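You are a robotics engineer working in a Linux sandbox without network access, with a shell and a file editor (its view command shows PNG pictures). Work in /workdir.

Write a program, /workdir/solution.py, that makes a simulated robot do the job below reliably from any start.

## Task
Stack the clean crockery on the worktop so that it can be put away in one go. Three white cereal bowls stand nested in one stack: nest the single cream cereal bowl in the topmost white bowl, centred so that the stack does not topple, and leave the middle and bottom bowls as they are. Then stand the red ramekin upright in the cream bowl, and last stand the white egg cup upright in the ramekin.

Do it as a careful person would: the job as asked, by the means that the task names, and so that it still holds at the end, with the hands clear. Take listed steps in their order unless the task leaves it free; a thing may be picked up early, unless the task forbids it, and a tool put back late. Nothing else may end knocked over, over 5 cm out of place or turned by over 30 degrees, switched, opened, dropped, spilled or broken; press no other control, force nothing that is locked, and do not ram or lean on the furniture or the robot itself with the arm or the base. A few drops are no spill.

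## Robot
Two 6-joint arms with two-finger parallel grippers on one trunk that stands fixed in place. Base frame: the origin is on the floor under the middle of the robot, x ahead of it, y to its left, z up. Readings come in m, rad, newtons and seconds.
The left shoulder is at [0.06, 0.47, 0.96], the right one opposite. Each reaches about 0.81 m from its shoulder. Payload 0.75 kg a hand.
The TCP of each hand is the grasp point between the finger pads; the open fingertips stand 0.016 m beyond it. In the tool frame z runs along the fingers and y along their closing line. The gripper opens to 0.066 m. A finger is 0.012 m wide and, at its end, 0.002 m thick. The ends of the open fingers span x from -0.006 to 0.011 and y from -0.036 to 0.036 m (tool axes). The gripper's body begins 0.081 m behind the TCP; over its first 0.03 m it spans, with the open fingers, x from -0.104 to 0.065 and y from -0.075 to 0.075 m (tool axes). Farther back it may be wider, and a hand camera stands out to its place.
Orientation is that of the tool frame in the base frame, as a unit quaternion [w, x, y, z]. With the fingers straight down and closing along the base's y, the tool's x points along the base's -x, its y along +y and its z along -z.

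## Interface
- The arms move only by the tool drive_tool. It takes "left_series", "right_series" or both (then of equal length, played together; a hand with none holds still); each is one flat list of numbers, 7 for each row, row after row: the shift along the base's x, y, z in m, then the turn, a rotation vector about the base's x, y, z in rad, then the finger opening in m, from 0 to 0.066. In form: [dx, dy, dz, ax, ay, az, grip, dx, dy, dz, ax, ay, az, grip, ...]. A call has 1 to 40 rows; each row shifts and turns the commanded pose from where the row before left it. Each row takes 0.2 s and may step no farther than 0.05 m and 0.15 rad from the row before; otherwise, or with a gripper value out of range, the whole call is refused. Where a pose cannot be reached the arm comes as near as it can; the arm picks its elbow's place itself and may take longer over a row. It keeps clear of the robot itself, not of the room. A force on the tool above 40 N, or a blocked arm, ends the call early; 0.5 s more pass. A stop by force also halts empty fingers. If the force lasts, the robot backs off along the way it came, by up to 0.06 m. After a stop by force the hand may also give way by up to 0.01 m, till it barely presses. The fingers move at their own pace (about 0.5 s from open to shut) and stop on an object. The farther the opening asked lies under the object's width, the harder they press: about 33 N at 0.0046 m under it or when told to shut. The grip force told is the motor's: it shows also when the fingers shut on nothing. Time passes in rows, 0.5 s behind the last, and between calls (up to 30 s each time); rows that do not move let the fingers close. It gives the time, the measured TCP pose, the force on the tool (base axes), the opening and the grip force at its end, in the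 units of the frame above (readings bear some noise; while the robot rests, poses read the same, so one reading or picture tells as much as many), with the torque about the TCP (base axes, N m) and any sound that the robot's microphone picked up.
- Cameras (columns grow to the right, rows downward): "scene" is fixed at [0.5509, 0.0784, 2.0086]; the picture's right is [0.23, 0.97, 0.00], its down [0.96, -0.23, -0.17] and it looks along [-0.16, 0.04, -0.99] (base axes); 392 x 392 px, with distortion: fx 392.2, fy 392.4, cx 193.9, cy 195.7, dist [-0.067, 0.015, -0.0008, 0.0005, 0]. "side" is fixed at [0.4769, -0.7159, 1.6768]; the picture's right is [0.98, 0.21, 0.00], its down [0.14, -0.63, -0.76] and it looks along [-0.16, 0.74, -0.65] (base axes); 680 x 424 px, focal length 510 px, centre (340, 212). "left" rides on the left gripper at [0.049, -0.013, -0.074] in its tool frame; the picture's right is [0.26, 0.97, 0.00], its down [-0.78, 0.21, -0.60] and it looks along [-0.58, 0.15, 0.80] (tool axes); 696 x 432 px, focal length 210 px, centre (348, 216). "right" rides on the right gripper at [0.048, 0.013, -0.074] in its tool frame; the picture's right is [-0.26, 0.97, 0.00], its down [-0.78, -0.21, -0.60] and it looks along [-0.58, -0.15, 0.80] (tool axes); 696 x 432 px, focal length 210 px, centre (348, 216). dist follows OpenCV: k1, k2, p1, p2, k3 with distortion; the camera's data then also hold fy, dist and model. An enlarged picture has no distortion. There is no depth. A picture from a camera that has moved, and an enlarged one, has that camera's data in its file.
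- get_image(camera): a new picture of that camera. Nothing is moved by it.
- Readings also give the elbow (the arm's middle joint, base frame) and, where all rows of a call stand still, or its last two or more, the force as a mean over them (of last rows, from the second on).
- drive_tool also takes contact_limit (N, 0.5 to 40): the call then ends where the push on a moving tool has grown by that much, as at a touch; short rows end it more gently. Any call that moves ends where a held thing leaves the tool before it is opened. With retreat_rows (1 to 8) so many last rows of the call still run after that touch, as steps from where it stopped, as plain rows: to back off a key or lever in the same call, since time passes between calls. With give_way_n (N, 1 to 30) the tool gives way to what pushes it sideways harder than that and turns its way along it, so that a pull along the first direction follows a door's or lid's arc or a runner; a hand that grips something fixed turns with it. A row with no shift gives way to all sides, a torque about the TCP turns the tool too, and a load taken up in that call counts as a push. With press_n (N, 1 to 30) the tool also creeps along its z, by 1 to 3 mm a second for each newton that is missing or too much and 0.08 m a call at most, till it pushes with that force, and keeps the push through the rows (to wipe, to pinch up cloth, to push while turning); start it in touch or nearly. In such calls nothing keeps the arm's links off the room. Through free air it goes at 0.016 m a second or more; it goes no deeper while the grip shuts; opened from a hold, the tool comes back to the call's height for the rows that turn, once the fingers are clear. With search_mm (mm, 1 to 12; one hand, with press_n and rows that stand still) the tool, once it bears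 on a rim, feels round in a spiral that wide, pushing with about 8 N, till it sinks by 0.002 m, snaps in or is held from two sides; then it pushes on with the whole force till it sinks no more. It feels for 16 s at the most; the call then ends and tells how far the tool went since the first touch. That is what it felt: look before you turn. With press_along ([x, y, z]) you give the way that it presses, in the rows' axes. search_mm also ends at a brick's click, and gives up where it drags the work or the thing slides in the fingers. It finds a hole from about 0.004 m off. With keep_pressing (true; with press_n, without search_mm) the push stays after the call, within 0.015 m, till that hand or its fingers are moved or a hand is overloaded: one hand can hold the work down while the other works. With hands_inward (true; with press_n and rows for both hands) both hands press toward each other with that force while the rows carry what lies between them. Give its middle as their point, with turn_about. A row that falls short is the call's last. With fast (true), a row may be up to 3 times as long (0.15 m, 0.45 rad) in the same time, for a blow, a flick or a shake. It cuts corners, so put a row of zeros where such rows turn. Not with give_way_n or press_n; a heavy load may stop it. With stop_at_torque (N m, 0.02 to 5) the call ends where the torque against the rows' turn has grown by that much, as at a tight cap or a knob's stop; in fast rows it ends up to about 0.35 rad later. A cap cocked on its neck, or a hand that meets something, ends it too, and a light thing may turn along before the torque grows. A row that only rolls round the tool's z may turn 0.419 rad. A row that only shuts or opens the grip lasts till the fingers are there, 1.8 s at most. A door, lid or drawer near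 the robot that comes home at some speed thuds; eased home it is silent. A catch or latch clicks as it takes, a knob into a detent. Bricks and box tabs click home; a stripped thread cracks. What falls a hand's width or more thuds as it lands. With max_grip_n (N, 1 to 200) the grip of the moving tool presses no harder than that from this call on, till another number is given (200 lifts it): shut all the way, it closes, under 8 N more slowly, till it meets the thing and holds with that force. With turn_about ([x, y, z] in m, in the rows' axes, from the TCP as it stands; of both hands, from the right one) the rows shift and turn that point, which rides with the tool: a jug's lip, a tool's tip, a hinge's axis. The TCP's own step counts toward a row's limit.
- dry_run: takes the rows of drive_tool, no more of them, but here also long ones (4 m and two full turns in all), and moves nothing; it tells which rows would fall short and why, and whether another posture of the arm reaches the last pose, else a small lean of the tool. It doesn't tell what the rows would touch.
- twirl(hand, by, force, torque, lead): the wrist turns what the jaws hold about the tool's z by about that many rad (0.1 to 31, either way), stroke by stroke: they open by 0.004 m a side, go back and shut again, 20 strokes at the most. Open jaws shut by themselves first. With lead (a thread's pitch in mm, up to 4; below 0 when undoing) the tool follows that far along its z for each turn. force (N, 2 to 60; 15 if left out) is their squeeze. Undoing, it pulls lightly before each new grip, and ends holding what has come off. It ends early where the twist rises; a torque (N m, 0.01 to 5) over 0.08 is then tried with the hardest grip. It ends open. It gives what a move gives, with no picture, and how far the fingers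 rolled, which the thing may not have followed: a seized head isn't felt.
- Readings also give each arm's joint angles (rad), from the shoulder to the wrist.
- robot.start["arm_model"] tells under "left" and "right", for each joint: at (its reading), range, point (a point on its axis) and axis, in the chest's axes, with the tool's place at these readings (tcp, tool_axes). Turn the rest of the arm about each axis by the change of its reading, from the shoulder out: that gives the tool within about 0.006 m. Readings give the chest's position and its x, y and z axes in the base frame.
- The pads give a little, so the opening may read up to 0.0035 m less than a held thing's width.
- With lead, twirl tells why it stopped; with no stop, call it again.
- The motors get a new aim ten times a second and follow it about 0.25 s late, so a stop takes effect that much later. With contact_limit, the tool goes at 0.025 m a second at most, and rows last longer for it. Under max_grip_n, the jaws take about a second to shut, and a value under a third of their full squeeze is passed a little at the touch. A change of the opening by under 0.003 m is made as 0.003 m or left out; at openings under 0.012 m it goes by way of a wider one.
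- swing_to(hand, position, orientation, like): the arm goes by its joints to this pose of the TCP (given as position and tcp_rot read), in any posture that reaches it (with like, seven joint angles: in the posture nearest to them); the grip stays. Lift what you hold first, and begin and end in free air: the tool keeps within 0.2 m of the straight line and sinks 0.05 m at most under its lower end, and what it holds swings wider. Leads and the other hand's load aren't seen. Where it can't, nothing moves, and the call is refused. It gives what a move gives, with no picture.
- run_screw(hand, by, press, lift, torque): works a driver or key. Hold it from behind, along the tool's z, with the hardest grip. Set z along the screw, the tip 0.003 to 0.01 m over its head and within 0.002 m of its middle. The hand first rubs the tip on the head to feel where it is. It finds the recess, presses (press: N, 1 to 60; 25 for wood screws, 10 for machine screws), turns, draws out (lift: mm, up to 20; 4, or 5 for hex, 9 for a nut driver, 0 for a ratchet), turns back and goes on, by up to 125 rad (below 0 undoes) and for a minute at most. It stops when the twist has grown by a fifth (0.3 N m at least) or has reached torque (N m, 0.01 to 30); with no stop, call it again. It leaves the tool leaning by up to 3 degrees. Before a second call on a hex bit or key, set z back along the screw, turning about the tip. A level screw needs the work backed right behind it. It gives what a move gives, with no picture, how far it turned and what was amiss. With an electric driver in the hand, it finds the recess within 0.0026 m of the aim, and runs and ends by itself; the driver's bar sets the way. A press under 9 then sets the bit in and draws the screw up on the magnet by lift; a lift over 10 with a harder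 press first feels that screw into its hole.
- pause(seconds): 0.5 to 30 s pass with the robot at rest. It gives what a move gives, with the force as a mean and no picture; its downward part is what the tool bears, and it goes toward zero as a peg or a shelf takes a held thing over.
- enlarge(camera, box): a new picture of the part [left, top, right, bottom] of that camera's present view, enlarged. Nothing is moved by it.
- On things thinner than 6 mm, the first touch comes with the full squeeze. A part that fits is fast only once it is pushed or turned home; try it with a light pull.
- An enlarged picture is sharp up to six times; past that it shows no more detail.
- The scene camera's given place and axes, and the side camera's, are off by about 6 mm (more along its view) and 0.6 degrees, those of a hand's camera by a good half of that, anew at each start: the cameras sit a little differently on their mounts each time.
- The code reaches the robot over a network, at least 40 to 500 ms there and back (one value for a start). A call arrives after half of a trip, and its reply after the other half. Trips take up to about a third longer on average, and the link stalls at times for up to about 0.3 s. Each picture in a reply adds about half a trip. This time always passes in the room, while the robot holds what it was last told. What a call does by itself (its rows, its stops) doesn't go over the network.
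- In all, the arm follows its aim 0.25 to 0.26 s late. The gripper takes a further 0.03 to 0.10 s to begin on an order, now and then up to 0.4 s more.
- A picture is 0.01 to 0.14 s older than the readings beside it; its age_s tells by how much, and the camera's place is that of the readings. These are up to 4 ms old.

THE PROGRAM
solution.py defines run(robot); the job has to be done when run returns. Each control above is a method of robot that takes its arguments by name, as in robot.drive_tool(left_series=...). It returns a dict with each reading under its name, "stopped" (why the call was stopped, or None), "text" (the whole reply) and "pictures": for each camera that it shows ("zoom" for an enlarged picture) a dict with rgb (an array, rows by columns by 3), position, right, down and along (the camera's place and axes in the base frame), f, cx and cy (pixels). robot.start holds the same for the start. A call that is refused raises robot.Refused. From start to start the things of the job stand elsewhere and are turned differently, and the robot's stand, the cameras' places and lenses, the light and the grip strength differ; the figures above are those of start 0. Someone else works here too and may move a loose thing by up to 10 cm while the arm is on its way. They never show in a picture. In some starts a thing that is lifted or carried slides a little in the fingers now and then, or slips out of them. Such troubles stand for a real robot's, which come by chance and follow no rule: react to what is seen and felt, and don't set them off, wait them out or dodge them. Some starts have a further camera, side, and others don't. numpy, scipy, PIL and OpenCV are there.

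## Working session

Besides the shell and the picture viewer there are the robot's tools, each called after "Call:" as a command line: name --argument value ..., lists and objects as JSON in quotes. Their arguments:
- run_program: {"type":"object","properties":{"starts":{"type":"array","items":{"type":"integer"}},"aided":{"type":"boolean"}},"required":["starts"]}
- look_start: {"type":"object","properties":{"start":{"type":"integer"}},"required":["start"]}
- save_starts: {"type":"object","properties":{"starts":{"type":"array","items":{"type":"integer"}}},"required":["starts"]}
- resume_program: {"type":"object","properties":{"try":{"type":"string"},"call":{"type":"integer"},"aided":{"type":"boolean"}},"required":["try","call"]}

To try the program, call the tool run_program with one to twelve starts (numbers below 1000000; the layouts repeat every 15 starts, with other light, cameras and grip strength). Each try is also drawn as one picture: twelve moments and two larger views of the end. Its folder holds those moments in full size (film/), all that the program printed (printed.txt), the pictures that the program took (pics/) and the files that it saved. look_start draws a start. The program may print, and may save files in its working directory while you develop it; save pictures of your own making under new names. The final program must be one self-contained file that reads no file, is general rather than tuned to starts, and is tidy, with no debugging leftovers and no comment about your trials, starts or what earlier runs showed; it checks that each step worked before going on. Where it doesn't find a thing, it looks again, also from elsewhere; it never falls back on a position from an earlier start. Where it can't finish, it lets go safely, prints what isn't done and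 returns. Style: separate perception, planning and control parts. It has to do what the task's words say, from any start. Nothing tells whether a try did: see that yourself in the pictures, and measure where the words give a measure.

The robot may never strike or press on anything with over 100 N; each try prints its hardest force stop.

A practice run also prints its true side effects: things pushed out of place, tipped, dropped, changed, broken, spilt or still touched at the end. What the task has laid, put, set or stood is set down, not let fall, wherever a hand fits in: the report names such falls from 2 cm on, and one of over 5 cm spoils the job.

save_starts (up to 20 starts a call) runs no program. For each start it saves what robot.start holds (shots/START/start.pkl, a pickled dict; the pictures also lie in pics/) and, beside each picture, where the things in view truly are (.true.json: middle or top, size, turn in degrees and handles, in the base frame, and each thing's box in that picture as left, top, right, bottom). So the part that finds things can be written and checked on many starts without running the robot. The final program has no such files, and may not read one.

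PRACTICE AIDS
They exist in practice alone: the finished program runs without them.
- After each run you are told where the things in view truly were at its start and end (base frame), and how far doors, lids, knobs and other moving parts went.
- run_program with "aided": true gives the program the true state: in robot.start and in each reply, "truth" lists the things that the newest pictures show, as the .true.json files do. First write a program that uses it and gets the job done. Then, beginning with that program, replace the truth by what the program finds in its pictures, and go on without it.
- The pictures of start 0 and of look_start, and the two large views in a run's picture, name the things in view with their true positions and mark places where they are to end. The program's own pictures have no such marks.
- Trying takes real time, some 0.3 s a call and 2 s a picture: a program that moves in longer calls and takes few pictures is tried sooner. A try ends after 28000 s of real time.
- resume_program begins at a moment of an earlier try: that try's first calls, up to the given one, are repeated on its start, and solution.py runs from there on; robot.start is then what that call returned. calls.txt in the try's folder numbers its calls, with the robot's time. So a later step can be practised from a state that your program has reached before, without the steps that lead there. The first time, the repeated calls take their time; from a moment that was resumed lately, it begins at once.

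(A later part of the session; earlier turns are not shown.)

```bash
cd /workdir; cat src/d_survey.py
```

```text
# ---------------------------------------------------------------- perception: finding things

WORK_AREA = np.array([(0.22, 0.82), (-0.66, 0.54)])
LEAST_SUPPORT = {STACK: 0.5, BOWL: 0.65, RAMEKIN: 0.5, EGG_CUP: 0.8}
LYING = 86.5
RESTING_TILTS = {STACK: (), BOWL: (15, 30, 45), RAMEKIN: (18, 35, 52, 70, LYING), EGG_CUP: (LYING,)}


def rested(name, pose):
    """The pose after the thing is raised or lowered till it touches the worktop."""
    return pose.shifted((WORKTOP - pose.outward(SHAPES[name].skin(0.004))[:, 2].min()) * UP)


def middle_of(name, pose):
    return pose.outward(SHAPES[name].height / 2 * UP)


def is_propped(pose):
    """Whether a thing neither stands nor lies flat."""
    return UPRIGHT < pose.tilt < np.radians(LYING - 3)


def turn_doubt(pose):
    """How little is known of a resting thing's turn about the base's axes."""
    return np.radians([8, 8, 8] if is_propped(pose) else [0.2, 0.2, 8])


def tilted_stances(name, tilt, step):
    """The poses of a thing that rests on the worktop at a tilt, every so many degrees round the base's z axis."""
    R = spins(1, np.radians(tilt))
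    first = rested(name, Pose(-SHAPES[name].height / 2 * R[:, 2], R))
    return [Pose(np.zeros(3), yaw) @ first for yaw in spins(2, np.radians(np.arange(0, 360, step)))]


def square_about(place, half):
    """The part of the work area within a square."""
    return np.clip(place[:2, None] + [-half, half], WORK_AREA[:, :1] - 0.06, WORK_AREA[:, 1:] + 0.06)


def likely_poses(view, name, stances, area):
    """The poses within an area in which a thing's outline best meets a picture's edges."""
    shape, tile, step = SHAPES[name], 0.12, 0.004
    side = np.arange(-tile / 2, tile / 2, step)
    shifts = np.stack(np.meshgrid(side, side, [0.0]), -1).reshape(-1, 3)
    poses, scores = [], []
    for x, y, stance in itertools.product(*(np.arange(low + tile / 2, high, tile) for low, high in area), stances):
        pose = stance.shifted([x, y, 0])
        local = view.pose.inverse() @ pose
        shown = shifts[view.shows(view.pixels(local.p + shifts @ view.pose.R + shape.height * local.axis))]
        if local.p[2] < 0.08 or not len(shown):
            continue
        outline = outline_of(name, view.pose, {name: pose}, shape.radius / 5)
        outline = outline.where(outline.kinds != ANY_CONTRAST)
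        blur = np.clip(np.round(1.6 * step * view.f[0] / local.p[2]) / 2, 1.0, 4.0)
        match = shift_scores(view, local.outward(outline.points), outline.normals @ local.R.T, outline.kinds,
                             shown @ view.pose.R, blur)
        for k in distinct_best(match, shown, shape.radius, 4):
            poses.append(pose.shifted(shown[k]))
            scores.append(match[k])
    places = np.array([np.r_[pose.p, 3 * shape.radius * pose.axis] for pose in poses])
    count = 10 if name == EGG_CUP or len(stances) > 1 else 4
    return [poses[k] for k in distinct_best(np.array(scores), places, shape.radius, count)]


def colours_on(view, pose, radius, height):
    pixels = view.project(pose.outward(circle(radius, height, 48)))
    return view.sample(pixels[view.shows(pixels)][:, None])[:, 0] if view.shows(pixels).any() else np.zeros((1, 3))


def inside_colour(view, name, pose):
    shape = SHAPES[name]
    return np.median(colours_on(view, pose, 0.75 * shape.radius, shape.height), axis=0)


def warmth(colour):
    return (colour[..., 0] - colour[..., 2]) / (colour[..., 0] + colour[..., 2] + 10)


def redness(colour):
    return (colour[..., 0] - colour[..., 1]) / (colour[..., 0] + 10)


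def surroundings(view, name, pose):
    """The colours just outside a thing's silhouette."""
    outline = outline_of(name, view.pose, {name: pose}, SHAPES[name].radius / 5)
    hull = cv2.convexHull(view.project(pose.outward(outline.points)).astype(np.float32))[:, 0]
    margin = 0.014 * view.f[0] / np.linalg.norm(pose.p - view.pose.p)
    pixels = hull + margin * unit(hull - hull.mean(0))
    return view.sample(pixels[:, None])[:, 0]


def fit_resting(view, name, pose, others):
    """Fits a thing that rests on a level surface to a picture. Gives its pose and support.
    The tilt of a propped thing is fitted too; for that freedom its support counts less."""
    height = 0.006 if is_propped(pose) else 0.002
    doubts = {CAMERA: doubt(1e-4, 0.01), name: np.r_[0.01, 0.01, height, turn_doubt(pose)]}
    fitter = Fitter(view, {CAMERA: view.pose, **others, name: pose}, doubts, {CAMERA: view.pose})
    scale = view.f[0] / np.linalg.norm(pose.p - view.pose.p) / 350
    reaches = np.array([3.0, 2.0, 1.0]).repeat(2 if is_propped(pose) else 1)
    fit = fitter.fit(fitter.beliefs, [name], np.maximum(reaches * scale, 2))
    if is_propped(pose):
        return rested(name, fit.poses[name]), fit.support[name] - 0.1
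    place, yaw = fit.poses[name].p, turn_vector(fit.poses[name].R @ pose.R.T)[2]
    return Pose(np.r_[place[:2], pose.p[2]], spins(2, yaw) @ pose.R), fit.support[name]


def looks_like(view, name, pose):
    """Whether the colours at a fitted place suit the thing: white or cream against the worktop, or a red wall."""
    inside, around = inside_colour(view, name, pose), np.median(surroundings(view, name, pose), axis=0)
    if name == RAMEKIN:
        wall = np.concatenate([colours_on(view, pose, SHAPES[name].radius - 0.001, z) for z in (0.043, 0.03, 0.015)])
        return np.percentile(redness(wall), 95) > redness(around if pose.tilt > TOPPLED else inside) + 0.1
    if name == EGG_CUP:
        return -0.16 < warmth(inside) - warmth(around) < 0.08 and warmth(around) < 0.24
    return inside.mean() > 1.2 * around.mean() and warmth(inside) - warmth(around) < 0.17


def room_between(name, places, things):
    """How far a thing would be from the nearest of the others, seen from above, at each of these places."""
    gaps = [np.linalg.norm(places[..., :2] - pose.p[:2], axis=-1) - SHAPES[n].radius for n, pose in things.items()]
    return np.min(gaps, axis=0, initial=1.0) - SHAPES[name].radius


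def stands_clear(view, name, pose, known):
    """Whether a thing in this pose would be neither within the known things nor mostly hidden by them."""
    alone, among = (len(outline_of(name, view.pose, {**others, name: pose}, 0.005).points) for others in ({}, known))
    return room_between(name, middle_of(name, pose), known) > -0.02 and among > 0.6 * alone


def sightings(view, name, poses, known):
    """Those of the poses, once fitted, in which a picture shows this thing clear of the known ones; the best first."""
    fits = [fit_resting(view, name, pose, known) for pose in poses if stands_clear(view, name, pose, known)]
    return [pose for pose, support in sorted(fits, key=lambda fit: -fit[1])
            if support > LEAST_SUPPORT[name] and stands_clear(view, name, pose, known) and looks_like(view, name, pose)]


def find_things(view, names, known, focus, credible):
    """Finds the named things on the worktop, in poses for which credible(name, pose) holds. About a focus, tilted ones
    are looked for too. The white bowls and the cream one are told apart by their colours."""
    found = {}
    for name in sorted(names, key=ORDER.index):
        poses = likely_poses(view, name, [Pose(WORKTOP * UP)], WORK_AREA if focus is None else square_about(focus, 0.3))
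        if focus is not None:
            stances = [stance for tilt in RESTING_TILTS[name] for stance in tilted_stances(name, tilt, 15)]
            poses += likely_poses(view, name, stances, square_about(focus, 0.18))
        options = [pose for pose in sightings(view, name, poses, {**known, **found}) if credible(name, pose)]
        if name == STACK:
            options = sorted(options[:2], key=lambda pose: warmth(inside_colour(view, name, pose)))
        if options:
            found[name] = options[0]
    if STACK in names:
        warmths = [warmth(inside_colour(view, name, found[name])) for name in (STACK, BOWL) if name in found]
        if len(warmths) < 2 or warmths[1] < warmths[0] + 0.04:
            found = {name: pose for name, pose in found.items() if name not in (STACK, BOWL)}
    return found


def free_spots(view, name, things, area):
    """Places within an area where one of the things could be stood: clear of the others, and bare worktop
    in the picture. Those that both arms reach best come first."""
    radius, others = SHAPES[name].radius, {n: pose for n, pose in things.items() if n != name}
    bare = np.median(np.concatenate([surroundings(view, n, pose) for n, pose in things.items()]), axis=0)
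    disc = np.concatenate([circle(r, 0.0, 36) for r in np.linspace(0.01, max(radius, 0.045), 5)])

    def is_bare(place):
        points = place + disc
        colours = view.sample(view.project(points)[:, None])[:, 0]
        contrast = np.abs(np.log((colours + 10) / (bare + 10))).max(1)
        odd = (contrast > 0.45) | (np.abs(warmth(colours) - warmth(bare)) > 0.12)
        return np.mean(odd & (room_between(name, points, things) + radius > 0.025)) < 0.03

    ranges = [np.arange(low + 0.015, high, 0.015) for low, high in area]
    places = np.reshape(list(itertools.product(*ranges, [WORKTOP])), (-1, 3))
    places = np.reshape(list(filter(is_bare, places[room_between(name, places, others) > 0.025])), (-1, 3))
    far_shoulder = np.hypot(places[:, 0], np.abs(places[:, 1]) + SHOULDER[1])
    merits = np.minimum(room_between(name, places, others), 0.06) - 2 * far_shoulder
    return [Pose(places[k]) for k in distinct_best(merits, places, 0.05, 12)]


# ---------------------------------------------------------------- perception: what is known

SEAT_HEIGHT = {STACK: 3 * NEST_PITCH, BOWL: 0.0155, RAMEKIN: 0.008}
LEEWAY = {BOWL: (0.006, 0.006, np.radians(5)),  # aside, in height, in tilt
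          RAMEKIN: (0.012, 0.007, np.radians(7)),
          EGG_CUP: (0.017, 0.008, np.radians(10))}
LOOSE, FIRM = 4, 1


class World:
    """The poses of the crockery, as the fixed cameras place it, and which of it stands in the pile."""

    def __init__(self):
        self.things, self.pile, self.spots = {}, [STACK], []
        self.places_seen, self.refuted, self.forgotten = [], {name: [] for name in ORDER}, {}
        self.brought, self.pile_warmths = set(), []

    @property
    def area(self):
        """The ranges of x and y within which things have stood: there the worktop is known to be."""
        return np.array([np.min(self.places_seen, axis=0), np.max(self.places_seen, axis=0)]).T

    def others(self, name):
        return {n: pose for n, pose in self.things.items() if n != name}

    def seat(self):
        """Where the foot of the next thing is to stand."""
        top = self.pile[-1]
        return Pose(self.things[top].outward(SEAT_HEIGHT[top] * UP))

    def is_on_pile(self, name):
        offset = self.things[name].p - self.seat().p
        return np.linalg.norm(offset[:2]) < 0.06 and offset[2] > -0.01

    def is_seated(self, name):
        aside, above, tilt = LEEWAY[name]
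        offset = self.things[name].p - self.seat().p
        return np.linalg.norm(offset[:2]) < aside and abs(offset[2]) < above and self.things[name].tilt < tilt

    def spot_under(self, name, pose):
        """The spot on the worktop under a thing, in a list that is empty if the thing can't be stood there."""
        place = np.r_[pose.p[:2], WORKTOP]
        known = np.allclose(np.clip(place[:2], *self.area.T), place[:2], atol=0.02)
        return [Pose(place)] if known and room_between(name, place, self.others(name)) > 0.004 else []

    def forget(self, name):
        if name in self.things:
            self.forgotten[name] = self.things.pop(name)

    def last_pose(self, name):
        return self.things.get(name) or self.forgotten.get(name)

    def is_credible(self, name, pose):
        """Whether to believe a far sighting: not if far from the thing's last place, or refuted by a close look."""
        last = self.last_pose(name) or pose
        return (np.linalg.norm((pose.p - last.p)[:2]) < 0.25
                and all(np.linalg.norm(pose.p - place) > 0.02 for place in self.refuted[name]))

    def survey(self, view, names, focus=None):
        """Looks for these things on the worktop. Returns those that it doesn't find.
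        A close view, aimed at a focus, also shows tilted things there, and is believed where a far one has misled."""
        known = {name: pose for name, pose in self.things.items() if name not in names}
        found = find_things(view, names, known, focus, self.is_credible if focus is None else lambda name, pose: True)
        self.things.update(found)
        self.places_seen += [pose.p[:2] for pose in found.values()]
        return [name for name in names if name not in found]

    def track_pile(self, view):
        """Follows the pile, by its topmost bowl, if it is no longer where it was. Notes its colour."""
        name = self.pile[:2][-1]
        was = self.things[name].p
        if fit_resting(view, name, self.things[name], self.others(name))[1] < 0.55:
            loose = {n: pose for n, pose in self.things.items() if n not in self.pile}
            places = sightings(view, name, likely_poses(view, name, [Pose(was * UP)], square_about(was, 0.12)), loose)
            if places and min(np.linalg.norm(pose.p - was) for pose in places) > 0.03:
                self.things.update({n: self.things[n].shifted(places[0].p - was) for n in self.pile})
        self.pile_warmths.append(warmth(inside_colour(view, STACK, self.things[STACK])))

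    def may_be_in_pile(self, name):
        """Whether a thing has been carried to the pile and may be in it. The cream bowl would change its colour."""
        still_white = len(self.pile_warmths) > 1 and self.pile_warmths[-1] < self.pile_warmths[0] + 0.03
        return name in self.brought and not (name == BOWL and still_white)

    def fitter(self, arm, view, doubts, pivots=None):
        beliefs = {CAMERA: arm.pose @ arm.mount, **self.things}
        if arm.held:
            beliefs[arm.held] = arm.pose @ arm.grip
        doubts = {CAMERA: doubt(0.0003, 0.1), **{name: doubt(0.0003, 0.2) for name in self.things}, **doubts}
        return Fitter(view, beliefs, doubts, {CAMERA: Pose(arm.pose.p), **(pivots or {})}, arm.held)

    def locate(self, arm, view, names, span):
        """Corrects the hand's pose by things in its picture, which may lie up to span from where they are expected.
        The turn of a loose thing that isn't upright is corrected too."""
        tilted = {n: self.things[n] for n in names if n not in self.pile and self.things[n].tilt > UPRIGHT}
        doubts = {name: np.r_[0.0003, 0.0003, 0.0003, turn_doubt(pose)] for name, pose in tilted.items()}
        fitter = self.fitter(arm, view, {CAMERA: np.maximum(arm.doubt(), doubt(span / 3, 0, 0)), **doubts},
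                             {name: Pose(middle_of(name, pose)) for name, pose in tilted.items()})
        fit = fitter.fit(fitter.beliefs, names, (8, 6, 4, 3))
        for name in names:
            if fit.quality < 0.75:
                fit = best_fit(fit, fitter.fit(fitter.search(name, CAMERA, span).poses, names, (4, 3)))
        if fit.quality < 0.55:
            return False
        arm.correct(fit.poses[CAMERA] @ arm.mount.inverse())
        self.things.update({name: fit.poses[name] for name in tilted})
        return True

    def measure(self, arm, view, name, span):
        """Measures the pose of one thing in the pile, by a hand whose own pose is known. It may lie up to span off.
        A white bowl passes for a part of the cream one, and a ramekin's flutes for a good part of the egg cup."""
        fitter = self.fitter(arm, view, {name: doubt(span / 4, 300 * span)})
        fit = fitter.fit(fitter.beliefs, [name], (8, 6, 4, 3))
        if fit.quality < 0.7:
            fit = best_fit(fit, fitter.search(name, name, span))
        if fit.quality < 0.45 or fit.support[name] < LEAST_SUPPORT[name] - 0.05:
            return False
        self.things[name] = fit.poses[name]
        return True

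    def measure_grip(self, arm, view, play):
        """Measures how the held thing sits. It may slide along the fingers, swing between them and twist.
        The bowl's far side may be seen against a wall as light as itself, so less of the bowl has to match."""
        name, closing, way = arm.held, arm.pose.R[:, 1], arm.pose.R @ arm.way_out
        pinch = {name: Pose(arm.pose.outward(FINGER_TIP), np.column_stack([np.cross(closing, way), closing, way]))}

        def fitter(slide, droop, swing, twist):
            across = slide if name == EGG_CUP else 0.0
            doubts = np.r_[across + play * 0.0004, play * 0.0004, slide, np.radians([droop, swing, twist])]
            return self.fitter(arm, view, {name: doubts}, pinch)

        close = fitter(0.0015, play * 1.0, 2.0, play * 0.4)
        fit = close.fit(close.beliefs, [name], (3 + 2 * play, 6, 4, 3))
        for swing, twist, enough in ((40, 0, 0.71), (5, 15, 0.65)):
            if fit.support[name] < enough:
                wide = fitter(0.01, 8.0, 15.0, play * 0.4 + twist / 2).search_grip(swing, twist)
                fit = wide if wide.quality > max(fit.quality + 0.1, 0.55) else fit
        if fit.quality < (0.35 if name == BOWL else 0.45):
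            return False
        self.things[name] = fit.poses[name]
        arm.grip = arm.pose.inverse() @ fit.poses[name]
        return True
```

```bash
cd /workdir; cat src/a_head.py src/c_vision.py
```

```text
"""Stack the crockery: cream bowl into the white stack, ramekin into it, egg cup into the ramekin.

Models      shapes of the crockery and of the hand, kinematics of the arms
Perception  outlines of those shapes are fitted to the edges in the pictures
Planning    choice of arm, grasp and way, by reach and clearance
Control     moves, guided by the hand's camera, and the check after each step
"""
import contextlib
import functools
import itertools
from dataclasses import dataclass, field, replace

import cv2
import numpy as np
from scipy import ndimage
from scipy.interpolate import PchipInterpolator
from scipy.linalg import block_diag
from scipy.spatial.transform import Rotation

UP = np.array([0.0, 0.0, 1.0])
WORKTOP = 0.91
SHOULDER = np.array([0.06, 0.47, 0.96])
OPEN = 0.066
UPRIGHT, TOPPLED = np.radians([5, 60])


def turn(vector):
    """Rotation matrix of a rotation vector."""
    return Rotation.from_rotvec(vector).as_matrix()


def turn_vector(matrix):
    return Rotation.from_matrix(matrix).as_rotvec()


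def unit(vector):
    return vector / np.maximum(np.linalg.norm(vector, axis=-1, keepdims=True), 1e-12)


def angle_between(a, b):
    return float(np.arccos(np.clip(a @ b, -1.0, 1.0)))


def turn_onto(a, b):
    """The smallest rotation that takes direction a to direction b."""
    return turn(unit(np.cross(a, b)) * angle_between(a, b))


@dataclass(frozen=True)
class Pose:
    p: np.ndarray
    R: np.ndarray = field(default_factory=lambda: np.eye(3))

    def __matmul__(self, other):
        return Pose(self.p + self.R @ other.p, self.R @ other.R)

    def inverse(self):
        return Pose(-self.R.T @ self.p, self.R.T)

    def outward(self, points):
        """Points of this frame, in the outer frame."""
        return points @ self.R.T + self.p

    def inward(self, points):
        """Points of the outer frame, in this frame."""
        return (points - self.p) @ self.R

    def shifted(self, shift):
        return Pose(self.p + shift, self.R)

    def towards(self, other, share):
        return Pose(self.p + share * (other.p - self.p), turn(share * turn_vector(other.R @ self.R.T)) @ self.R)

    @property
    def axis(self):
        return self.R[:, 2]

    @property
    def tilt(self):
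        return angle_between(self.axis, UP)


def nudged(pose, change, pivot):
    """The pose after a shift and a turn (six numbers) about a point."""
    rotation = turn(change[3:])
    return Pose(pivot + change[:3] + rotation @ (pose.p - pivot), rotation @ pose.R)


def change_between(pose, start, lever):
    """The shift and turn about a point of the body (lever, in its frame) that lead from start to pose."""
    return np.r_[pose.outward(lever) - start.outward(lever), turn_vector(pose.R @ start.R.T)]


# ---------------------------------------------------------------- perception: fitting outlines

LIGHT_ON_DARK, RED, ANY_CONTRAST, FAINT = range(4)


class View:
    """A picture and its camera. The camera's frame has x right, y down and z along the view."""

    def __init__(self, picture):
        self.rgb = np.asarray(picture["rgb"], np.float32)
        self.smooth = cv2.GaussianBlur(self.rgb, (0, 0), 0.8)
        axes = np.column_stack([picture[k] for k in ("right", "down", "along")])
        self.pose = Pose(np.array(picture["position"], float), Rotation.from_matrix(axes).as_matrix())
        self.f = np.array([picture["f"], picture.get("fy", picture["f"])], float)
        self.centre = np.array([picture["cx"], picture["cy"]], float) - 0.5
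        self.dist = np.array(picture.get("dist", np.zeros(5)), float)
        self.size = np.array(self.rgb.shape[1::-1])
        self.hidden = np.zeros(self.rgb.shape[:2], np.uint8)
        self.blurs = {}

    def blurred(self, blur):
        """The blurred picture, and its falls to the right and downward."""
        if blur not in self.blurs:
            image = cv2.GaussianBlur(self.rgb, (0, 0), blur)
            falls = [cv2.Sobel(image, cv2.CV_32F, *order, scale=-blur / 8) for order in ((1, 0), (0, 1))]
            self.blurs[blur] = image, falls
        return self.blurs[blur]

    def pixels(self, points):
        """Where points of the camera's frame show."""
        xy = points[..., :2] / np.maximum(points[..., 2:], 0.004)
        if self.dist.any():
            k1, k2, p1, p2, k3 = self.dist[:5]
            x, y = np.clip(xy[..., 0], -1.2, 1.2), np.clip(xy[..., 1], -1.2, 1.2)
            r2 = x * x + y * y
            gain = 1 + r2 * (k1 + r2 * (k2 + r2 * k3))
            xy = np.stack([x * gain + 2 * p1 * x * y + p2 * (r2 + 2 * x * x),
                           y * gain + 2 * p2 * x * y + p1 * (r2 + 2 * y * y)], -1)
        return xy * self.f + self.centre

    def project(self, points):
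        return self.pixels(self.pose.inward(points))

    def shows(self, pixels):
        inside = np.all((pixels > 2) & (pixels < self.size - 3), axis=-1)
        at = np.clip(pixels + 0.5, 0, self.size - 1).astype(int)
        return inside & (self.hidden[at[..., 1], at[..., 0]] == 0)

    def sample(self, pixels, image=None):
        grid = pixels.reshape(len(pixels), -1, 2).astype(np.float32)
        image = self.smooth if image is None else image
        values = cv2.remap(image, grid, None, cv2.INTER_LINEAR, borderMode=cv2.BORDER_REPLICATE)
        return values.reshape(pixels.shape[:-1] + (-1,))

    def hide_fingers(self, mount, gap):
        for piece in (FINGER_BLADE, FINGER_ROOT, FINGER_BASE):
            for points in on_fingers(piece, gap):
                outline = np.clip(self.pixels(mount.inward(points)), -5000, 5000).astype(np.int32)
                cv2.fillConvexPoly(self.hidden, cv2.convexHull(outline), 1)
        self.hidden = cv2.dilate(self.hidden, np.ones((7, 7), np.uint8))


@dataclass
class Outline:
    """The visible edges of a thing, in its own frame."""
    points: np.ndarray
    normals: np.ndarray
    kinds: np.ndarray

    def where(self, keep):
        return Outline(self.points[keep], self.normals[keep], self.kinds[keep])


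def outline_of(name, camera, poses, spacing):
    """The edges that a camera sees of one thing among others, each with the contrast to be expected."""
    shape, pose = SHAPES[name], poses[name]
    eye = pose.inward(camera.p)
    points, normals = shape.contour(eye, spacing)
    seam = np.zeros(len(points), bool)
    if shape.red:
        outer = (np.sum(points[:, :2] * normals[:, :2], axis=1) > 0) & (points[:, 2] < shape.height - 0.0003)
        ring = np.concatenate([circle(r, z, int(2 * np.pi * r / spacing)) for r, z in shape.red if z > 0 or eye[2] < 0])
        inward = unit(np.cross(np.cross(UP, ring), eye - ring)) * -np.sign(eye[2] - ring[:, 2:])
        points, normals = np.r_[points[outer], ring], np.r_[normals[outer], inward]
        seam = np.arange(len(points)) >= outer.sum()
    world = pose.outward(points)
    steps = np.arange(0.002, 0.17, 0.002)[:, None]
    sight = unit(camera.p - world)[:, None]
    clear = np.ones(len(points), bool)
    backed = np.zeros(len(points), bool)
    for other, other_pose in poses.items():
        depth = SHAPES[other].distance(other_pose.inward(world[:, None] + sight * np.r_[steps, -steps]))
        clear &= depth[:, :len(steps)].min(1, initial=1) > -0.0002
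        if other == name or not shape.red:
            backed |= depth[:, len(steps):].min(1, initial=1) < -0.0004
    kinds = np.where(backed & ~seam, ANY_CONTRAST, RED if shape.red else LIGHT_ON_DARK)
    return Outline(points, normals, kinds).where(clear)


def image_edges(view, points, normals):
    """Pixels and unit normals in the picture of edge points given in the camera's frame."""
    pixels = view.pixels(points)
    tangents = unit(np.cross(normals, points))
    along = unit(view.pixels(points + 1e-4 * tangents) - pixels)
    across = np.c_[along[:, 1], -along[:, 0]]
    outward = view.pixels(points + 1e-4 * normals) - pixels
    return pixels, across * np.sign(np.sum(across * outward, axis=1))[:, None]


def edge_strength(falls, levels, kinds):
    """How much of an edge (0 to 1) a fall of colour per pixel is, for the kind of edge expected."""
    kinds = kinds.reshape((-1,) + (1,) * (falls.ndim - 2))
    either = np.abs(falls.mean(-1)) + np.abs(falls[..., 0] - falls[..., 2]) / 3
    fall = np.select([kinds == LIGHT_ON_DARK, kinds == RED, kinds == ANY_CONTRAST],
                     [falls[..., 0], 1.5 * (falls[..., 0] - falls[..., 1]), 2 * either], 4 * either)
    return np.maximum(fall, 0) / (np.maximum(fall, 0) + 3 + 0.06 * levels)


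def find_edges(view, pixels, across, kinds, reach):
    """For each point, the offset along its normal to the likeliest edge, and that edge's strength."""
    step = 0.5
    offsets = np.arange(-reach - 2 * step, reach + 2.5 * step, step)
    lines = pixels[:, None] + offsets[:, None] * across[:, None]
    aside = across[:, None, ::-1] * [1.2, -1.2]
    colours = (view.sample(lines) + view.sample(lines + aside) + view.sample(lines - aside)) / 3
    falls = (colours[:, :-2] - colours[:, 2:]) / (2 * step)
    offsets = offsets[1:-1]
    strength = edge_strength(falls, colours.mean((1, 2))[:, None], kinds) * view.shows(lines[:, 1:-1])
    before, middle, after = strength[:, :-2], strength[:, 1:-1], strength[:, 2:]
    peaks = middle * ((middle >= before) & (middle > after))
    best = np.argmax(peaks ** 2 * np.exp(-0.5 * (offsets[1:-1] / reach) ** 2), axis=1)
    rows = np.arange(len(best))
    a, b, c = before[rows, best], middle[rows, best], after[rows, best]
    fine = np.clip(0.5 * (a - c) / np.minimum(a - 2 * b + c, -1e-6), -0.5, 0.5)
    return offsets[best + 1] + step * fine, peaks[rows, best]


def shift_scores(view, points, normals, kinds, shifts, blur):
    """How well an outline (camera's frame) meets the picture's edges after each of many shifts."""
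    image, slopes = view.blurred(blur)
    across = image_edges(view, points, normals)[1]
    scores = []
    for batch in np.array_split(shifts, 1 + len(shifts) // 2000):
        pixels = view.pixels(points[:, None] + batch)
        falls = sum(view.sample(pixels, slope) * across[:, k, None, None] for k, slope in enumerate(slopes))
        strength = edge_strength(falls, view.sample(pixels, image).mean(-1), kinds)
        scores.append(np.where(view.shows(pixels), strength, 0.2).mean(0))
    return np.concatenate(scores)


def distinct_best(scores, places, apart, count):
    """Indices of the best few scores whose places lie so far apart."""
    scores, chosen = scores.copy(), []
    while len(chosen) < count and scores.max(initial=-np.inf) > -np.inf:
        chosen.append(np.argmax(scores))
        scores[np.linalg.norm(places - places[chosen[-1]], axis=1) < apart] = -np.inf
    return chosen


def doubt(shift, tilt, height=None):
    """Standard deviations of a pose: in m sideways and in height, and in degrees."""
    return np.array([shift, shift, shift if height is None else height] + [np.radians(tilt)] * 3)


CAMERA = "camera"


@dataclass
class Fit:
    """Poses of the camera and the things, and for each thing how well the picture bears it out."""
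    poses: dict
    support: dict = field(default_factory=dict)
    seen: dict = field(default_factory=dict)

    @property
    def quality(self):
        """The share of all the edges in sight that the picture bears out. A few edges alone count for little."""
        return sum(self.support[name] * seen for name, seen in self.seen.items()) / (sum(self.seen.values()) + 8)


def best_fit(*fits):
    return max(fits, key=lambda fit: fit.quality)


class Fitter:
    """Adjusts the poses of a camera and of things till the things' outlines lie on a picture's edges.

    beliefs holds the expected pose of the camera and of each thing, doubts their standard deviations:
    along and about the axes of a pivot, which lies level on a thing's top unless given.
    A held thing moves with the camera. Edges nearer than CLOSE_UP are allowed more pixels of error."""
    EDGE_NOISE = 2.0
    CLOSE_UP = 0.09

    def __init__(self, view, beliefs, doubts, pivots, held=None):
        self.view, self.beliefs, self.held = view, beliefs, held
        self.pivots = {name: pivots.get(name) or Pose(pose.outward(SHAPES[name].height * UP))
                       for name, pose in beliefs.items()}
        self.levers = {name: beliefs[name].inward(pivot.p) for name, pivot in self.pivots.items()}
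        axes = {name: np.kron(np.eye(2), self.pivots[name].R) for name in doubts}
        self.stiffness = {name: axes[name] / doubts[name] ** 2 @ axes[name].T for name in doubts}

    def in_camera(self, poses, name):
        camera = self.beliefs[CAMERA] if name == self.held else poses[CAMERA]
        return camera.inverse() @ poses[name]

    def outline(self, poses, name, pitch=4.0):
        """A thing's visible edges. Seen at a flat angle, the worktop may outshine a thing that lies on it."""
        local = {n: self.in_camera(poses, n) for n in poses if n != CAMERA}
        distance = np.linalg.norm(local[name].outward(SHAPES[name].height * UP))
        outline = outline_of(name, Pose(np.zeros(3)), local, max(pitch * distance / self.view.f[0], 0.0015))
        if poses[name].tilt > TOPPLED:
            flat = unit(poses[CAMERA].p - poses[name].outward(outline.points))[:, 2] < 0.4
            outline.kinds[flat & (outline.kinds == LIGHT_ON_DARK)] = FAINT
        return outline.where(local[name].outward(outline.points)[:, 2] > 0.015)

    def measure(self, poses, name, outline, reach):
        local = self.in_camera(poses, name)
        points = local.outward(outline.points)
        pixels, across = image_edges(self.view, points, outline.normals @ local.R.T)
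        keep = self.view.shows(pixels)
        if keep.sum() < 8:
            return None
        pixels, across = pixels[keep], across[keep]
        scale = np.maximum(self.CLOSE_UP / np.linalg.norm(points[keep], axis=1, keepdims=True), 1)
        offsets, strength = find_edges(self.view, pixels, across * scale, outline.kinds[keep], reach)
        return outline.where(keep), pixels + offsets[:, None] * across * scale, across / scale, offsets, strength

    def refine(self, poses, names, reaches):
        poses = dict(poses)
        blocks = [CAMERA] + list(names)
        stiffness = block_diag(*(self.stiffness[b] for b in blocks))
        for reach in reaches:
            found = {name: self.measure(poses, name, self.outline(poses, name), reach) for name in names}
            for _ in range(3):
                drift = np.concatenate([change_between(poses[b], self.beliefs[b], self.levers[b]) for b in blocks])
                matrix, pull = stiffness.copy(), -stiffness @ drift
                for name, edges in found.items():
                    if edges is not None:
                        slopes, errors, weights = self.linearise(poses, name, edges, blocks, reach)
                        matrix += (slopes.T * weights) @ slopes
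                        pull += (slopes.T * weights) @ errors
                for block, change in zip(blocks, np.linalg.solve(matrix, pull).reshape(-1, 6)):
                    poses[block] = nudged(poses[block], change, poses[block].outward(self.levers[block]))
        return poses

    def linearise(self, poses, name, edges, blocks, reach):
        outline, targets, across, _, strength = edges
        camera = self.beliefs[CAMERA] if name == self.held else poses[CAMERA]
        world = poses[name].outward(outline.points)
        pixels = self.view.pixels(camera.inward(world))
        errors = np.sum((targets - pixels) * across, axis=1)
        slope = np.column_stack([np.sum((self.view.pixels(camera.inward(world + step)) - pixels) * across, axis=1)
                                 for step in 1e-5 * np.eye(3)]) / 1e-5
        slopes = np.zeros((len(world), len(blocks), 6))
        for block, sign in ((name, 1), (CAMERA, 0 if name == self.held else -1)):
            arm = world - poses[block].outward(self.levers[block])
            slopes[:, blocks.index(block)] = sign * np.c_[slope, np.cross(arm, slope)]
        trust = np.clip(strength / 0.6, 0, 1) ** 2 * np.where(outline.kinds == ANY_CONTRAST, 0.25, 1.0)
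        weights = trust / (1 + (errors / (0.25 * reach)) ** 2) ** 2 / self.EDGE_NOISE ** 2
        return slopes.reshape(len(world), -1), errors, weights

    def judge(self, poses, names):
        fit = Fit(poses)
        for name in names:
            edges = self.measure(poses, name, self.outline(poses, name), 3.0)
            fit.support[name], fit.seen[name] = 0.0, 0.0
            if edges is not None:
                outline, _, _, offsets, strength = edges
                weights = np.where(outline.kinds == ANY_CONTRAST, 0.25, 1.0)
                good = np.clip((strength - 0.15) / 0.25, 0, 1) * np.clip(2.2 - np.abs(offsets), 0, 1)
                fit.support[name], fit.seen[name] = float(good @ weights / weights.sum()), float(weights.sum())
        return fit

    def fit(self, poses, names, reaches):
        return self.judge(self.refine(poses, names, reaches), names)

    def scores(self, poses, name, shifts):
        """A rough match of a thing's outline after each of many shifts (base axes)."""
        outline, local = self.outline(poses, name, pitch=6.0), self.in_camera(poses, name)
        points, normals = local.outward(outline.points), outline.normals @ local.R.T
        pixels = self.view.pixels(points)
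        near = np.linalg.norm(np.clip(pixels, 0, self.view.size) - pixels, axis=1) < 40
        if near.sum() < 8:
            return np.zeros(len(shifts))
        local_shifts = shifts @ self.beliefs[CAMERA].R
        return shift_scores(self.view, points[near], normals[near], outline.kinds[near], local_shifts, 2.5)

    def best_of(self, starts, name):
        best = Fit(self.beliefs)
        for poses in starts:
            if best.quality < 0.8:
                best = best_fit(best, self.fit(poses, [name], (9, 6, 4, 3)))
        return best

    def search(self, name, moving, span):
        """Finds a thing that may lie up to span (m) from where it is expected, by moving it or the camera."""
        ray = self.pivots[name].p - self.beliefs[CAMERA].p
        step = 3 * max(np.linalg.norm(ray), 0.08) / self.view.f[0]
        side = np.arange(-int(span / step), int(span / step) + 1) * step
        grid = np.stack(np.meshgrid(side, side, np.linspace(-1, 1, 7) * min(0.6 * span, 0.02)), -1).reshape(-1, 3)
        grid = grid[np.linalg.norm(grid, axis=1) <= span]
        shifts = grid @ turn_onto(UP, unit(ray)).T
        scores = self.scores(self.beliefs, name, shifts) - 0.05 * np.sum(shifts ** 2, axis=1) / span ** 2
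        moves = shifts[distinct_best(scores, grid[:, :2], 2.3 * step, 3)] * (-1 if moving == CAMERA else 1)
        return self.best_of([{**self.beliefs, moving: self.beliefs[moving].shifted(move)} for move in moves], name)

    def search_grip(self, swing, twist):
        """Finds the held thing after it has slid along its pivot's z, drooped about its x,
        and swung about its y and twisted about its z by up to so many degrees."""
        name, pivot = self.held, self.pivots[self.held]
        slides = np.arange(-0.021, 0.0211, 0.0012)
        angles = range(-12, 13, 4), range(-swing, swing + 1, 5), range(-twist, twist + 1, 3)
        turns = np.radians(list(itertools.product(*angles)))
        turned = [nudged(self.beliefs[name], np.r_[0, 0, 0, pivot.R @ vector], pivot.p) for vector in turns]
        shifts = np.outer(slides, pivot.axis)
        scores = np.concatenate([self.scores({**self.beliefs, name: pose}, name, shifts) for pose in turned])
        starts = [pose.shifted(shift) for pose in turned for shift in shifts]
        places = np.array([[*vector * 0.04, slide] for vector in turns for slide in slides])
        scores -= 0.02 * np.sum((places / [0.008, 0.02, 0.01, 0.015]) ** 2, axis=1)
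        likely = [starts[k] for k in distinct_best(scores, places, 0.005, 4)] + [self.beliefs[name]]
        return best_fit(*(self.fit({**self.beliefs, name: pose}, [name], (8, 6, 4, 3)) for pose in likely))


def finger_outline(mount, gap, nearest):
    """Points along the fingers' edges from the tips back to tool z = nearest, with normals, in the tool's frame."""
    points, tangents = [], []
    for edge in FINGER_EDGES:
        for corners in on_fingers(edge, gap):
            for a, b in zip(corners[:-1], corners[1:]):
                count = max(1, int(np.linalg.norm(b - a) / 0.0015))
                points.append(a + (np.arange(count)[:, None] + 0.5) / count * (b - a))
                tangents.append(np.tile(unit(b - a), (count, 1)))
    points, tangents = np.concatenate(points), np.concatenate(tangents)
    keep = points[:, 2] > nearest
    return points[keep], unit(np.cross(tangents, points - mount.p))[keep]


def refine_mount(shots, nominal, mount, reaches):
    """Adjusts a hand camera's pose on its tool till the fingers' edges match. Returns it with the share that do."""
    stiffness = 1 / doubt(0.005, 0.4) ** 2
    for reach in reaches:
        matrix = np.diag(stiffness)
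        pull = -stiffness * change_between(mount, nominal, np.zeros(3))
        matches = []
        for view, gap in shots:
            points, normals = finger_outline(mount, gap, -0.06)
            pixels, across = image_edges(view, mount.inward(points), normals @ mount.R)
            offsets, strength = find_edges(view, pixels, across, np.full(len(points), FAINT), reach)
            slopes = np.column_stack([
                np.sum((view.pixels(nudged(mount, step, mount.p).inward(points)) - pixels) * across, axis=1)
                for step in 1e-5 * np.eye(6)]) / 1e-5
            scale = 0.08 / np.linalg.norm(points - mount.p, axis=1)
            weights = (strength / (1 + (offsets / scale / (0.4 * reach)) ** 2) / scale / 1.5) ** 2
            matrix += (slopes.T * weights) @ slopes
            pull += (slopes.T * weights) @ offsets
            match = np.clip(strength / 0.5, 0, 1) * np.clip(2 - np.abs(offsets) / scale, 0, 1)
            matches.append(match[view.shows(pixels)])
        mount = nudged(mount, np.linalg.solve(matrix, pull), mount.p)
    return mount, float(np.concatenate(matches).mean())


def calibrate_mount(shots, nominal):
    """Where a hand's camera truly sits, from pictures of its empty fingers, given as (view, gap).
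    The tips give the line of sight; the near parts of the fingers give the distance along it."""
    view, gap = shots[-1]
    blur = 1.7

    def candidates(mount, nearest, shifts, count, costs=0.0):
        points, normals = finger_outline(mount, gap, nearest)
        points, normals = mount.inward(points), normals @ mount.R
        scores = shift_scores(view, points, normals, np.full(len(points), FAINT), shifts, blur) - costs
        best = distinct_best(scores, view.pixels(points.mean(0) + shifts), 3 * blur, count)
        return [mount.shifted(-mount.R @ shift) for shift in shifts[best]]

    side, depth = np.arange(-0.012, 0.0121, 0.001), np.arange(-0.016, 0.0161, 0.002)
    box = np.stack(np.meshgrid(side, side, depth), -1).reshape(-1, 3)
    fits = []
    for rough in candidates(nominal, -0.02, box, 4, 0.02 * np.sum((box / [0.008, 0.008, 0.012]) ** 2, axis=1)):
        rough = refine_mount(shots, nominal, rough, (9, 7, 5, 4))[0]
        line = np.arange(-0.008, 0.008, 0.0003)[:, None] * unit(rough.inward(0.016 * UP))
        fits += [refine_mount(shots, nominal, mount, (7, 6, 5, 4, 3, 3)) for mount in candidates(rough, -0.06, line, 1)]
    return max(fits, key=lambda fit: fit[1])
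```

```bash
cd /workdir; cat runs/027_start1201/printed.txt; cat dev/suffix.py; cat dev/hook5.py; ls runs/027_start1201; sed -n 30,110p runs/027_start1201/calls.txt | cut -c1-100
```

```text
Setback: the pile is not where it was
Setback: right arm: stopped in row 9 (right hand): the held thing left the tool; the commanded pose is now the measured one
Setback: the cream bowl is not where it was
Setback: the cream bowl is not where it was
Setback: the cream bowl is not where it was
Setback: the cream bowl is not where it was
Setback: the cream bowl is not where it was
Setback: the cream bowl is not where it was
Done: all is stacked.


# ======== development logging
import pickle as _pickle, time as _time, traceback as _tb
np.set_printoptions(precision=1, suppress=True, linewidth=220)
_D = dict(n=0, ims=[], truth=[], t=0.0, fits=[], log=[], cases=[], moves=[])
def _log(*a): _D['log'].append(' '.join(str(x) for x in a))
class _Rec:
    def __init__(s, robot): s.r = robot; s.log = [('start', {}, dict(robot.start))]; s.start = robot.start; s.Refused = robot.Refused
    def __getattr__(s, n):
        def f(**k):
            r = getattr(s.r, n)(**k); q = dict(r)
            if q.get('pictures'):
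                q['pictures'] = {c: {**p, 'rgb': cv2.imencode('.png', np.asarray(p['rgb']))[1]} for c, p in q['pictures'].items()}
                _D['truth'] = r.get('truth', []); _D['n'] += 1
            _D['t'] = r.get('time', _D['t']); _D['call'] = len(s.log)
            s.log.append((n, k, q))
            if n == 'drive_tool':
                h = 'left' if 'left_series' in k else 'right'; rows = np.reshape(k[h + '_series'], (-1, 7))
                _log(f"   #{len(s.log)-1} t{_D['t']:.0f} {h[0]} rows {len(rows)} d", rows[:, :3].sum(0) * 1e3, np.degrees(rows[:, 3:6].sum(0)), 'g%.0f' % (rows[-1, 6] * 1e3), '->', np.array(r[h + '_position']) * 1e3,
                     'gap %.1f f %.0f' % (r[h + '_finger_gap'] * 1e3, r[h + '_finger_force']), 'F', np.round(r[h + '_ft_force']), r['stopped'] or '', [x + ':' + str(r[x]) for x in r if 'reach' in x or 'sound' in x or 'heard' in x] or '')
            return r
        return f
def _truth(name):
    for t in _D['truth']:
        if 'foot_top_z' in t and t['name'] == {BOWL: 'cereal bowl'}.get(name, name): return t
def _tr(name):
    t = _truth(name)
    return '' if not t else f"TRUE {np.array(t['centre'])*1e3} tilt {t['tilt']}"
def _draw(F, fit, names, text):
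    v = np.clip(F.view.rgb[:, :, ::-1], 0, 255).astype(np.uint8).copy()
    cs, _ = cv2.findContours(F.view.hidden, cv2.RETR_LIST, cv2.CHAIN_APPROX_NONE); cv2.drawContours(v, cs, -1, (255, 128, 0), 1)
    for n in names:
        o = F.outline(fit.poses, n, 6.0); u = F.view.pixels(F.in_camera(fit.poses, n).outward(o.points)); k = F.view.shows(u)
        for p, kk in zip(u[k], o.kinds[k]): cv2.circle(v, tuple((p * 16).astype(int)), 16, [(0, 255, 0), (255, 255, 0), (255, 0, 255), (0, 128, 255)][kk], -1, cv2.LINE_AA, 4)
    cv2.putText(v, text, (5, 425), 0, 0.6, (0, 255, 255), 2)
    return v
def _patch(cls, name):
    def deco(f):
        old = getattr(cls, name)
        setattr(cls, name, lambda *a, **k: f(old, *a, **k))
    return deco
@_patch(Fitter, 'judge')
def _(old, s, poses, names):
    fit = old(s, poses, names); _D['fits'].append((s, fit, list(names))); return fit
def _save(tag, names):
    c = [x for x in _D['fits'] if list(x[2]) == list(names)]
    if c:
        b = max(c, key=lambda x: x[1].quality)
        s = ' '.join(f'{n[:5]} {b[1].support[n]:.2f}/{b[1].seen[n]:.0f}' for n in b[2])
        cv2.imwrite(f"f{_D['n']:03d}_{tag}.jpg", _draw(*b, f"{_D['n']} {tag} {s}"), [1, 88])
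        return s + f" fits {len(_D['fits'])}"
def _case(kind, s, arm, a):
    st = {k: ((v.p, v.R) if isinstance(v, Pose) else v) for k, v in vars(arm).items() if k in ('side', 'read', 'gap', 'mount', 'offset', 'twist', 'checked_at', 'held', 'grip', 'way_out')}
    _D['cases'].append((kind, _D['n'], _D['call'], st, {n: (p.p, p.R) for n, p in s.things.items()}, list(s.pile), [list(x) if isinstance(x, list) else x for x in a]))
@_patch(Arm, 'follow')
def _(old, s, path, pace):
    K = s.kinematics; a = K.angles_at(path[0]); b = K.angles_at(path[-1]); s0 = s.last_sense
    old(s, path, pace)
    _D['moves'].append((s.side, s.held, a, b, K.angles_at(s.read), s0, s.last_sense, K.angles_at(s.command), path[-1].p - path[0].p, s.read.p - path[-1].p))
    _D['log'][-1] = _D['log'][-1].split(' d ')[0] + f" want {(path[-1].p - path[0].p) * 1e3} miss {(s.read.p - path[-1].p) * 1e3} " + _D['log'][-1].split('->')[1]
@_patch(World, 'locate')
def _(old, s, arm, view, names, span):
    _case('locate', s, arm, (names, span))
    _D['fits'] = []; was = arm.offset; ok = old(s, arm, view, names, span)
    _log(f"P{_D['n']} locate", ok, _save('loc', names), 'offset', arm.offset * 1e3, 'change', (arm.offset - was) * 1e3, 'twist', np.degrees(turn_vector(arm.twist)), '' if ok else _tr(names[-1]))
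    return ok
@_patch(World, 'measure')
def _(old, s, arm, view, name, span):
    _case('measure', s, arm, (name, span))
    _D['fits'] = []; ok = old(s, arm, view, name, span); p = s.things[name]
    _log(f"P{_D['n']} measure", ok, _save('meas', [name]), 'centre', p.outward(SHAPES[name].height / 2 * UP) * 1e3, 'tilt %.1f' % np.degrees(p.tilt), f"off seat {(p.p - s.seat().p) * 1e3}", _tr(name))
    return ok
@_patch(World, 'measure_grip')
def _(old, s, arm, view, play):
    _case('grip', s, arm, (play,))
    _D['fits'] = []; name = arm.held; was = arm.grip; ok = old(s, arm, view, play); p = s.things[name]
    c = change_between(arm.grip, was, was.inward(FINGER_TIP)); x = f"slid {c[:3] * 1e3} {np.degrees(c[3:])} depth {(SHAPES[name].height - arm.grip.inward(FINGER_TIP)[2]) * 1e3:.1f}"
    if np.linalg.norm(c[:3]) > 0.004 or np.linalg.norm(c[3:]) > 0.1: _print(f"t{_D['t']:.0f} {x}")
    _log(f"P{_D['n']} grip", ok, _save('meas', [name]), 'centre', p.outward(SHAPES[name].height / 2 * UP) * 1e3, 'tilt %.1f' % np.degrees(p.tilt), x, _tr(name))
    return ok
@_patch(World, 'survey')
def _(old, s, view, names, close=None):
    _D['cases'].append(('survey', _D['n'], _D['call'], (view.pose.p, view.pose.R, view.hidden.copy()), {n: (p.p, p.R) for n, p in s.things.items()}, list(s.pile), [list(names), close]))
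    r = old(s, view, names, close)
    _log(f"P{_D['n']} survey missing", r, {n[:5]: (s.things[n].outward(SHAPES[n].height / 2 * UP) * 1e3).round()[:2].tolist() + [round(np.degrees(s.things[n].tilt))] for n in names if n not in r}, [_tr(n) for n in names if n != STACK])

    return r
@_patch(World, 'track_pile')
def _(old, s, view):
    was = s.things[STACK].p; old(s, view)
    if np.any(was != s.things[STACK].p): print('pile moved', (s.things[STACK].p - was) * 1e3)
@_patch(Job, 'pick')
def _(old, s, plan, name, *a, **k):
    g = plan.grasp
    print(f"t{_D['t']:.0f} PICK {name} {plan.arm.side} cost {plan.cost:.1f} depth {(SHAPES[name].height - g.tool.outward(FINGER_TIP)[2]) * 1e3:.0f} skew {np.degrees(np.arcsin(-g.tool.R[:, 0] @ g.way)):.0f}" + (' RELAY' if on_worktop(plan.seat) else ''))
    return old(s, plan, name, *a, **k)
_run, _print = run, print
def print(*a):
    _print(*[str(x)[:100] if isinstance(x, Exception) else x for x in a]); _log('>>', *a)
def run(robot):
    rec = _Rec(robot); t0 = _time.process_time()
    try:
        _run(rec)
    except Exception:
        print(_tb.format_exc())
    print(f"end t{_D['t']:.0f} calls {len(rec.log)} pictures {_D['n']} cpu {_time.process_time() - t0:.0f}")
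    _pickle.dump((_D['cases'], _D['moves']), open('cases.pkl', 'wb')); _pickle.dump(rec.log, open('log.pkl', 'wb')); open('dev.txt', 'w').write('\n'.join(_D['log']) + '\n')


_run2 = run
class _Started:
    def __init__(s, robot):
        s.r = robot; s.start = dict(robot.start); s.Refused = robot.Refused
        s.start['pictures'] = {c: robot.get_image(camera=c)['pictures'][c] for c in ('scene', 'side', 'left', 'right')}
    def __getattr__(s, n): return getattr(s.r, n)
@_patch(Job, '__init__')
def _(old, s, robot):
    old(s, robot); w = s.world
    w.things = {STACK: Pose(np.array([0.439, -0.217, 0.91])), EGG_CUP: Pose(np.array([0.486, -0.401, 0.91])), RAMEKIN: Pose(np.array([0.378, -0.409, 0.91]))}
    w.forgotten = {BOWL: Pose(np.array([0.46, -0.08, 1.06]))}; w.brought.add(BOWL)
    w.places_seen = [p.p[:2] for p in w.things.values()] + [np.array([0.496, -0.011])]
def run(robot): _run2(_Started(robot))
calls.txt
film
film.png
pics
printed.txt
solution.py
30 83.3 s drive_tool
31 84.9 s drive_tool
32 85.2 s get_image
33 91.8 s drive_tool
34 92.0 s get_image
35 97.6 s drive_tool
36 100.3 s drive_tool
37 100.6 s get_image
38 101.6 s get_image
39 105.2 s drive_tool
40 110.0 s drive_tool
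41 110.3 s get_image
42 123.9 s drive_tool
43 125.5 s drive_tool
44 132.5 s drive_tool
45 134.6 s drive_tool
46 134.8 s get_image
47 142.5 s drive_tool
48 142.8 s get_image
49 148.4 s drive_tool
50 151.0 s drive_tool
51 151.3 s get_image
52 152.4 s get_image
53 156.0 s drive_tool
54 160.8 s drive_tool
55 161.1 s get_image
56 174.6 s drive_tool
57 181.6 s drive_tool
58 183.6 s drive_tool
59 183.9 s get_image
60 191.5 s drive_tool
61 191.8 s get_image
62 196.8 s drive_tool
63 199.5 s drive_tool
64 199.8 s get_image
65 200.9 s get_image
66 204.5 s drive_tool
67 209.4 s drive_tool
68 209.7 s get_image
69 223.0 s drive_tool
70 229.7 s drive_tool
71 231.7 s drive_tool
72 232.0 s get_image
73 239.3 s drive_tool
74 239.6 s get_image
75 245.0 s drive_tool
76 247.7 s drive_tool
77 247.9 s get_image
78 249.1 s get_image
79 252.7 s drive_tool
80 257.6 s drive_tool
81 258.0 s get_image
82 271.5 s drive_tool
83 278.4 s drive_tool
84 280.6 s drive_tool
85 282.9 s drive_tool
86 283.2 s get_image
87 290.8 s drive_tool
88 291.2 s get_image
89 296.3 s drive_tool
90 299.0 s drive_tool
91 299.3 s get_image
92 300.3 s get_image
93 303.8 s drive_tool
94 308.6 s drive_tool
95 308.9 s get_image
96 321.8 s drive_tool
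97 328.5 s drive_tool
98 328.8 s get_image
99 336.2 s drive_tool
100 336.5 s get_image
101 341.8 s drive_tool
102 344.4 s drive_tool
103 344.8 s get_image
104 346.1 s get_image
105 349.7 s drive_tool
106 354.6 s drive_tool
107 354.8 s get_image
108 368.9 s drive_tool
109 375.8 s drive_tool
110 376.1 s get_image
```

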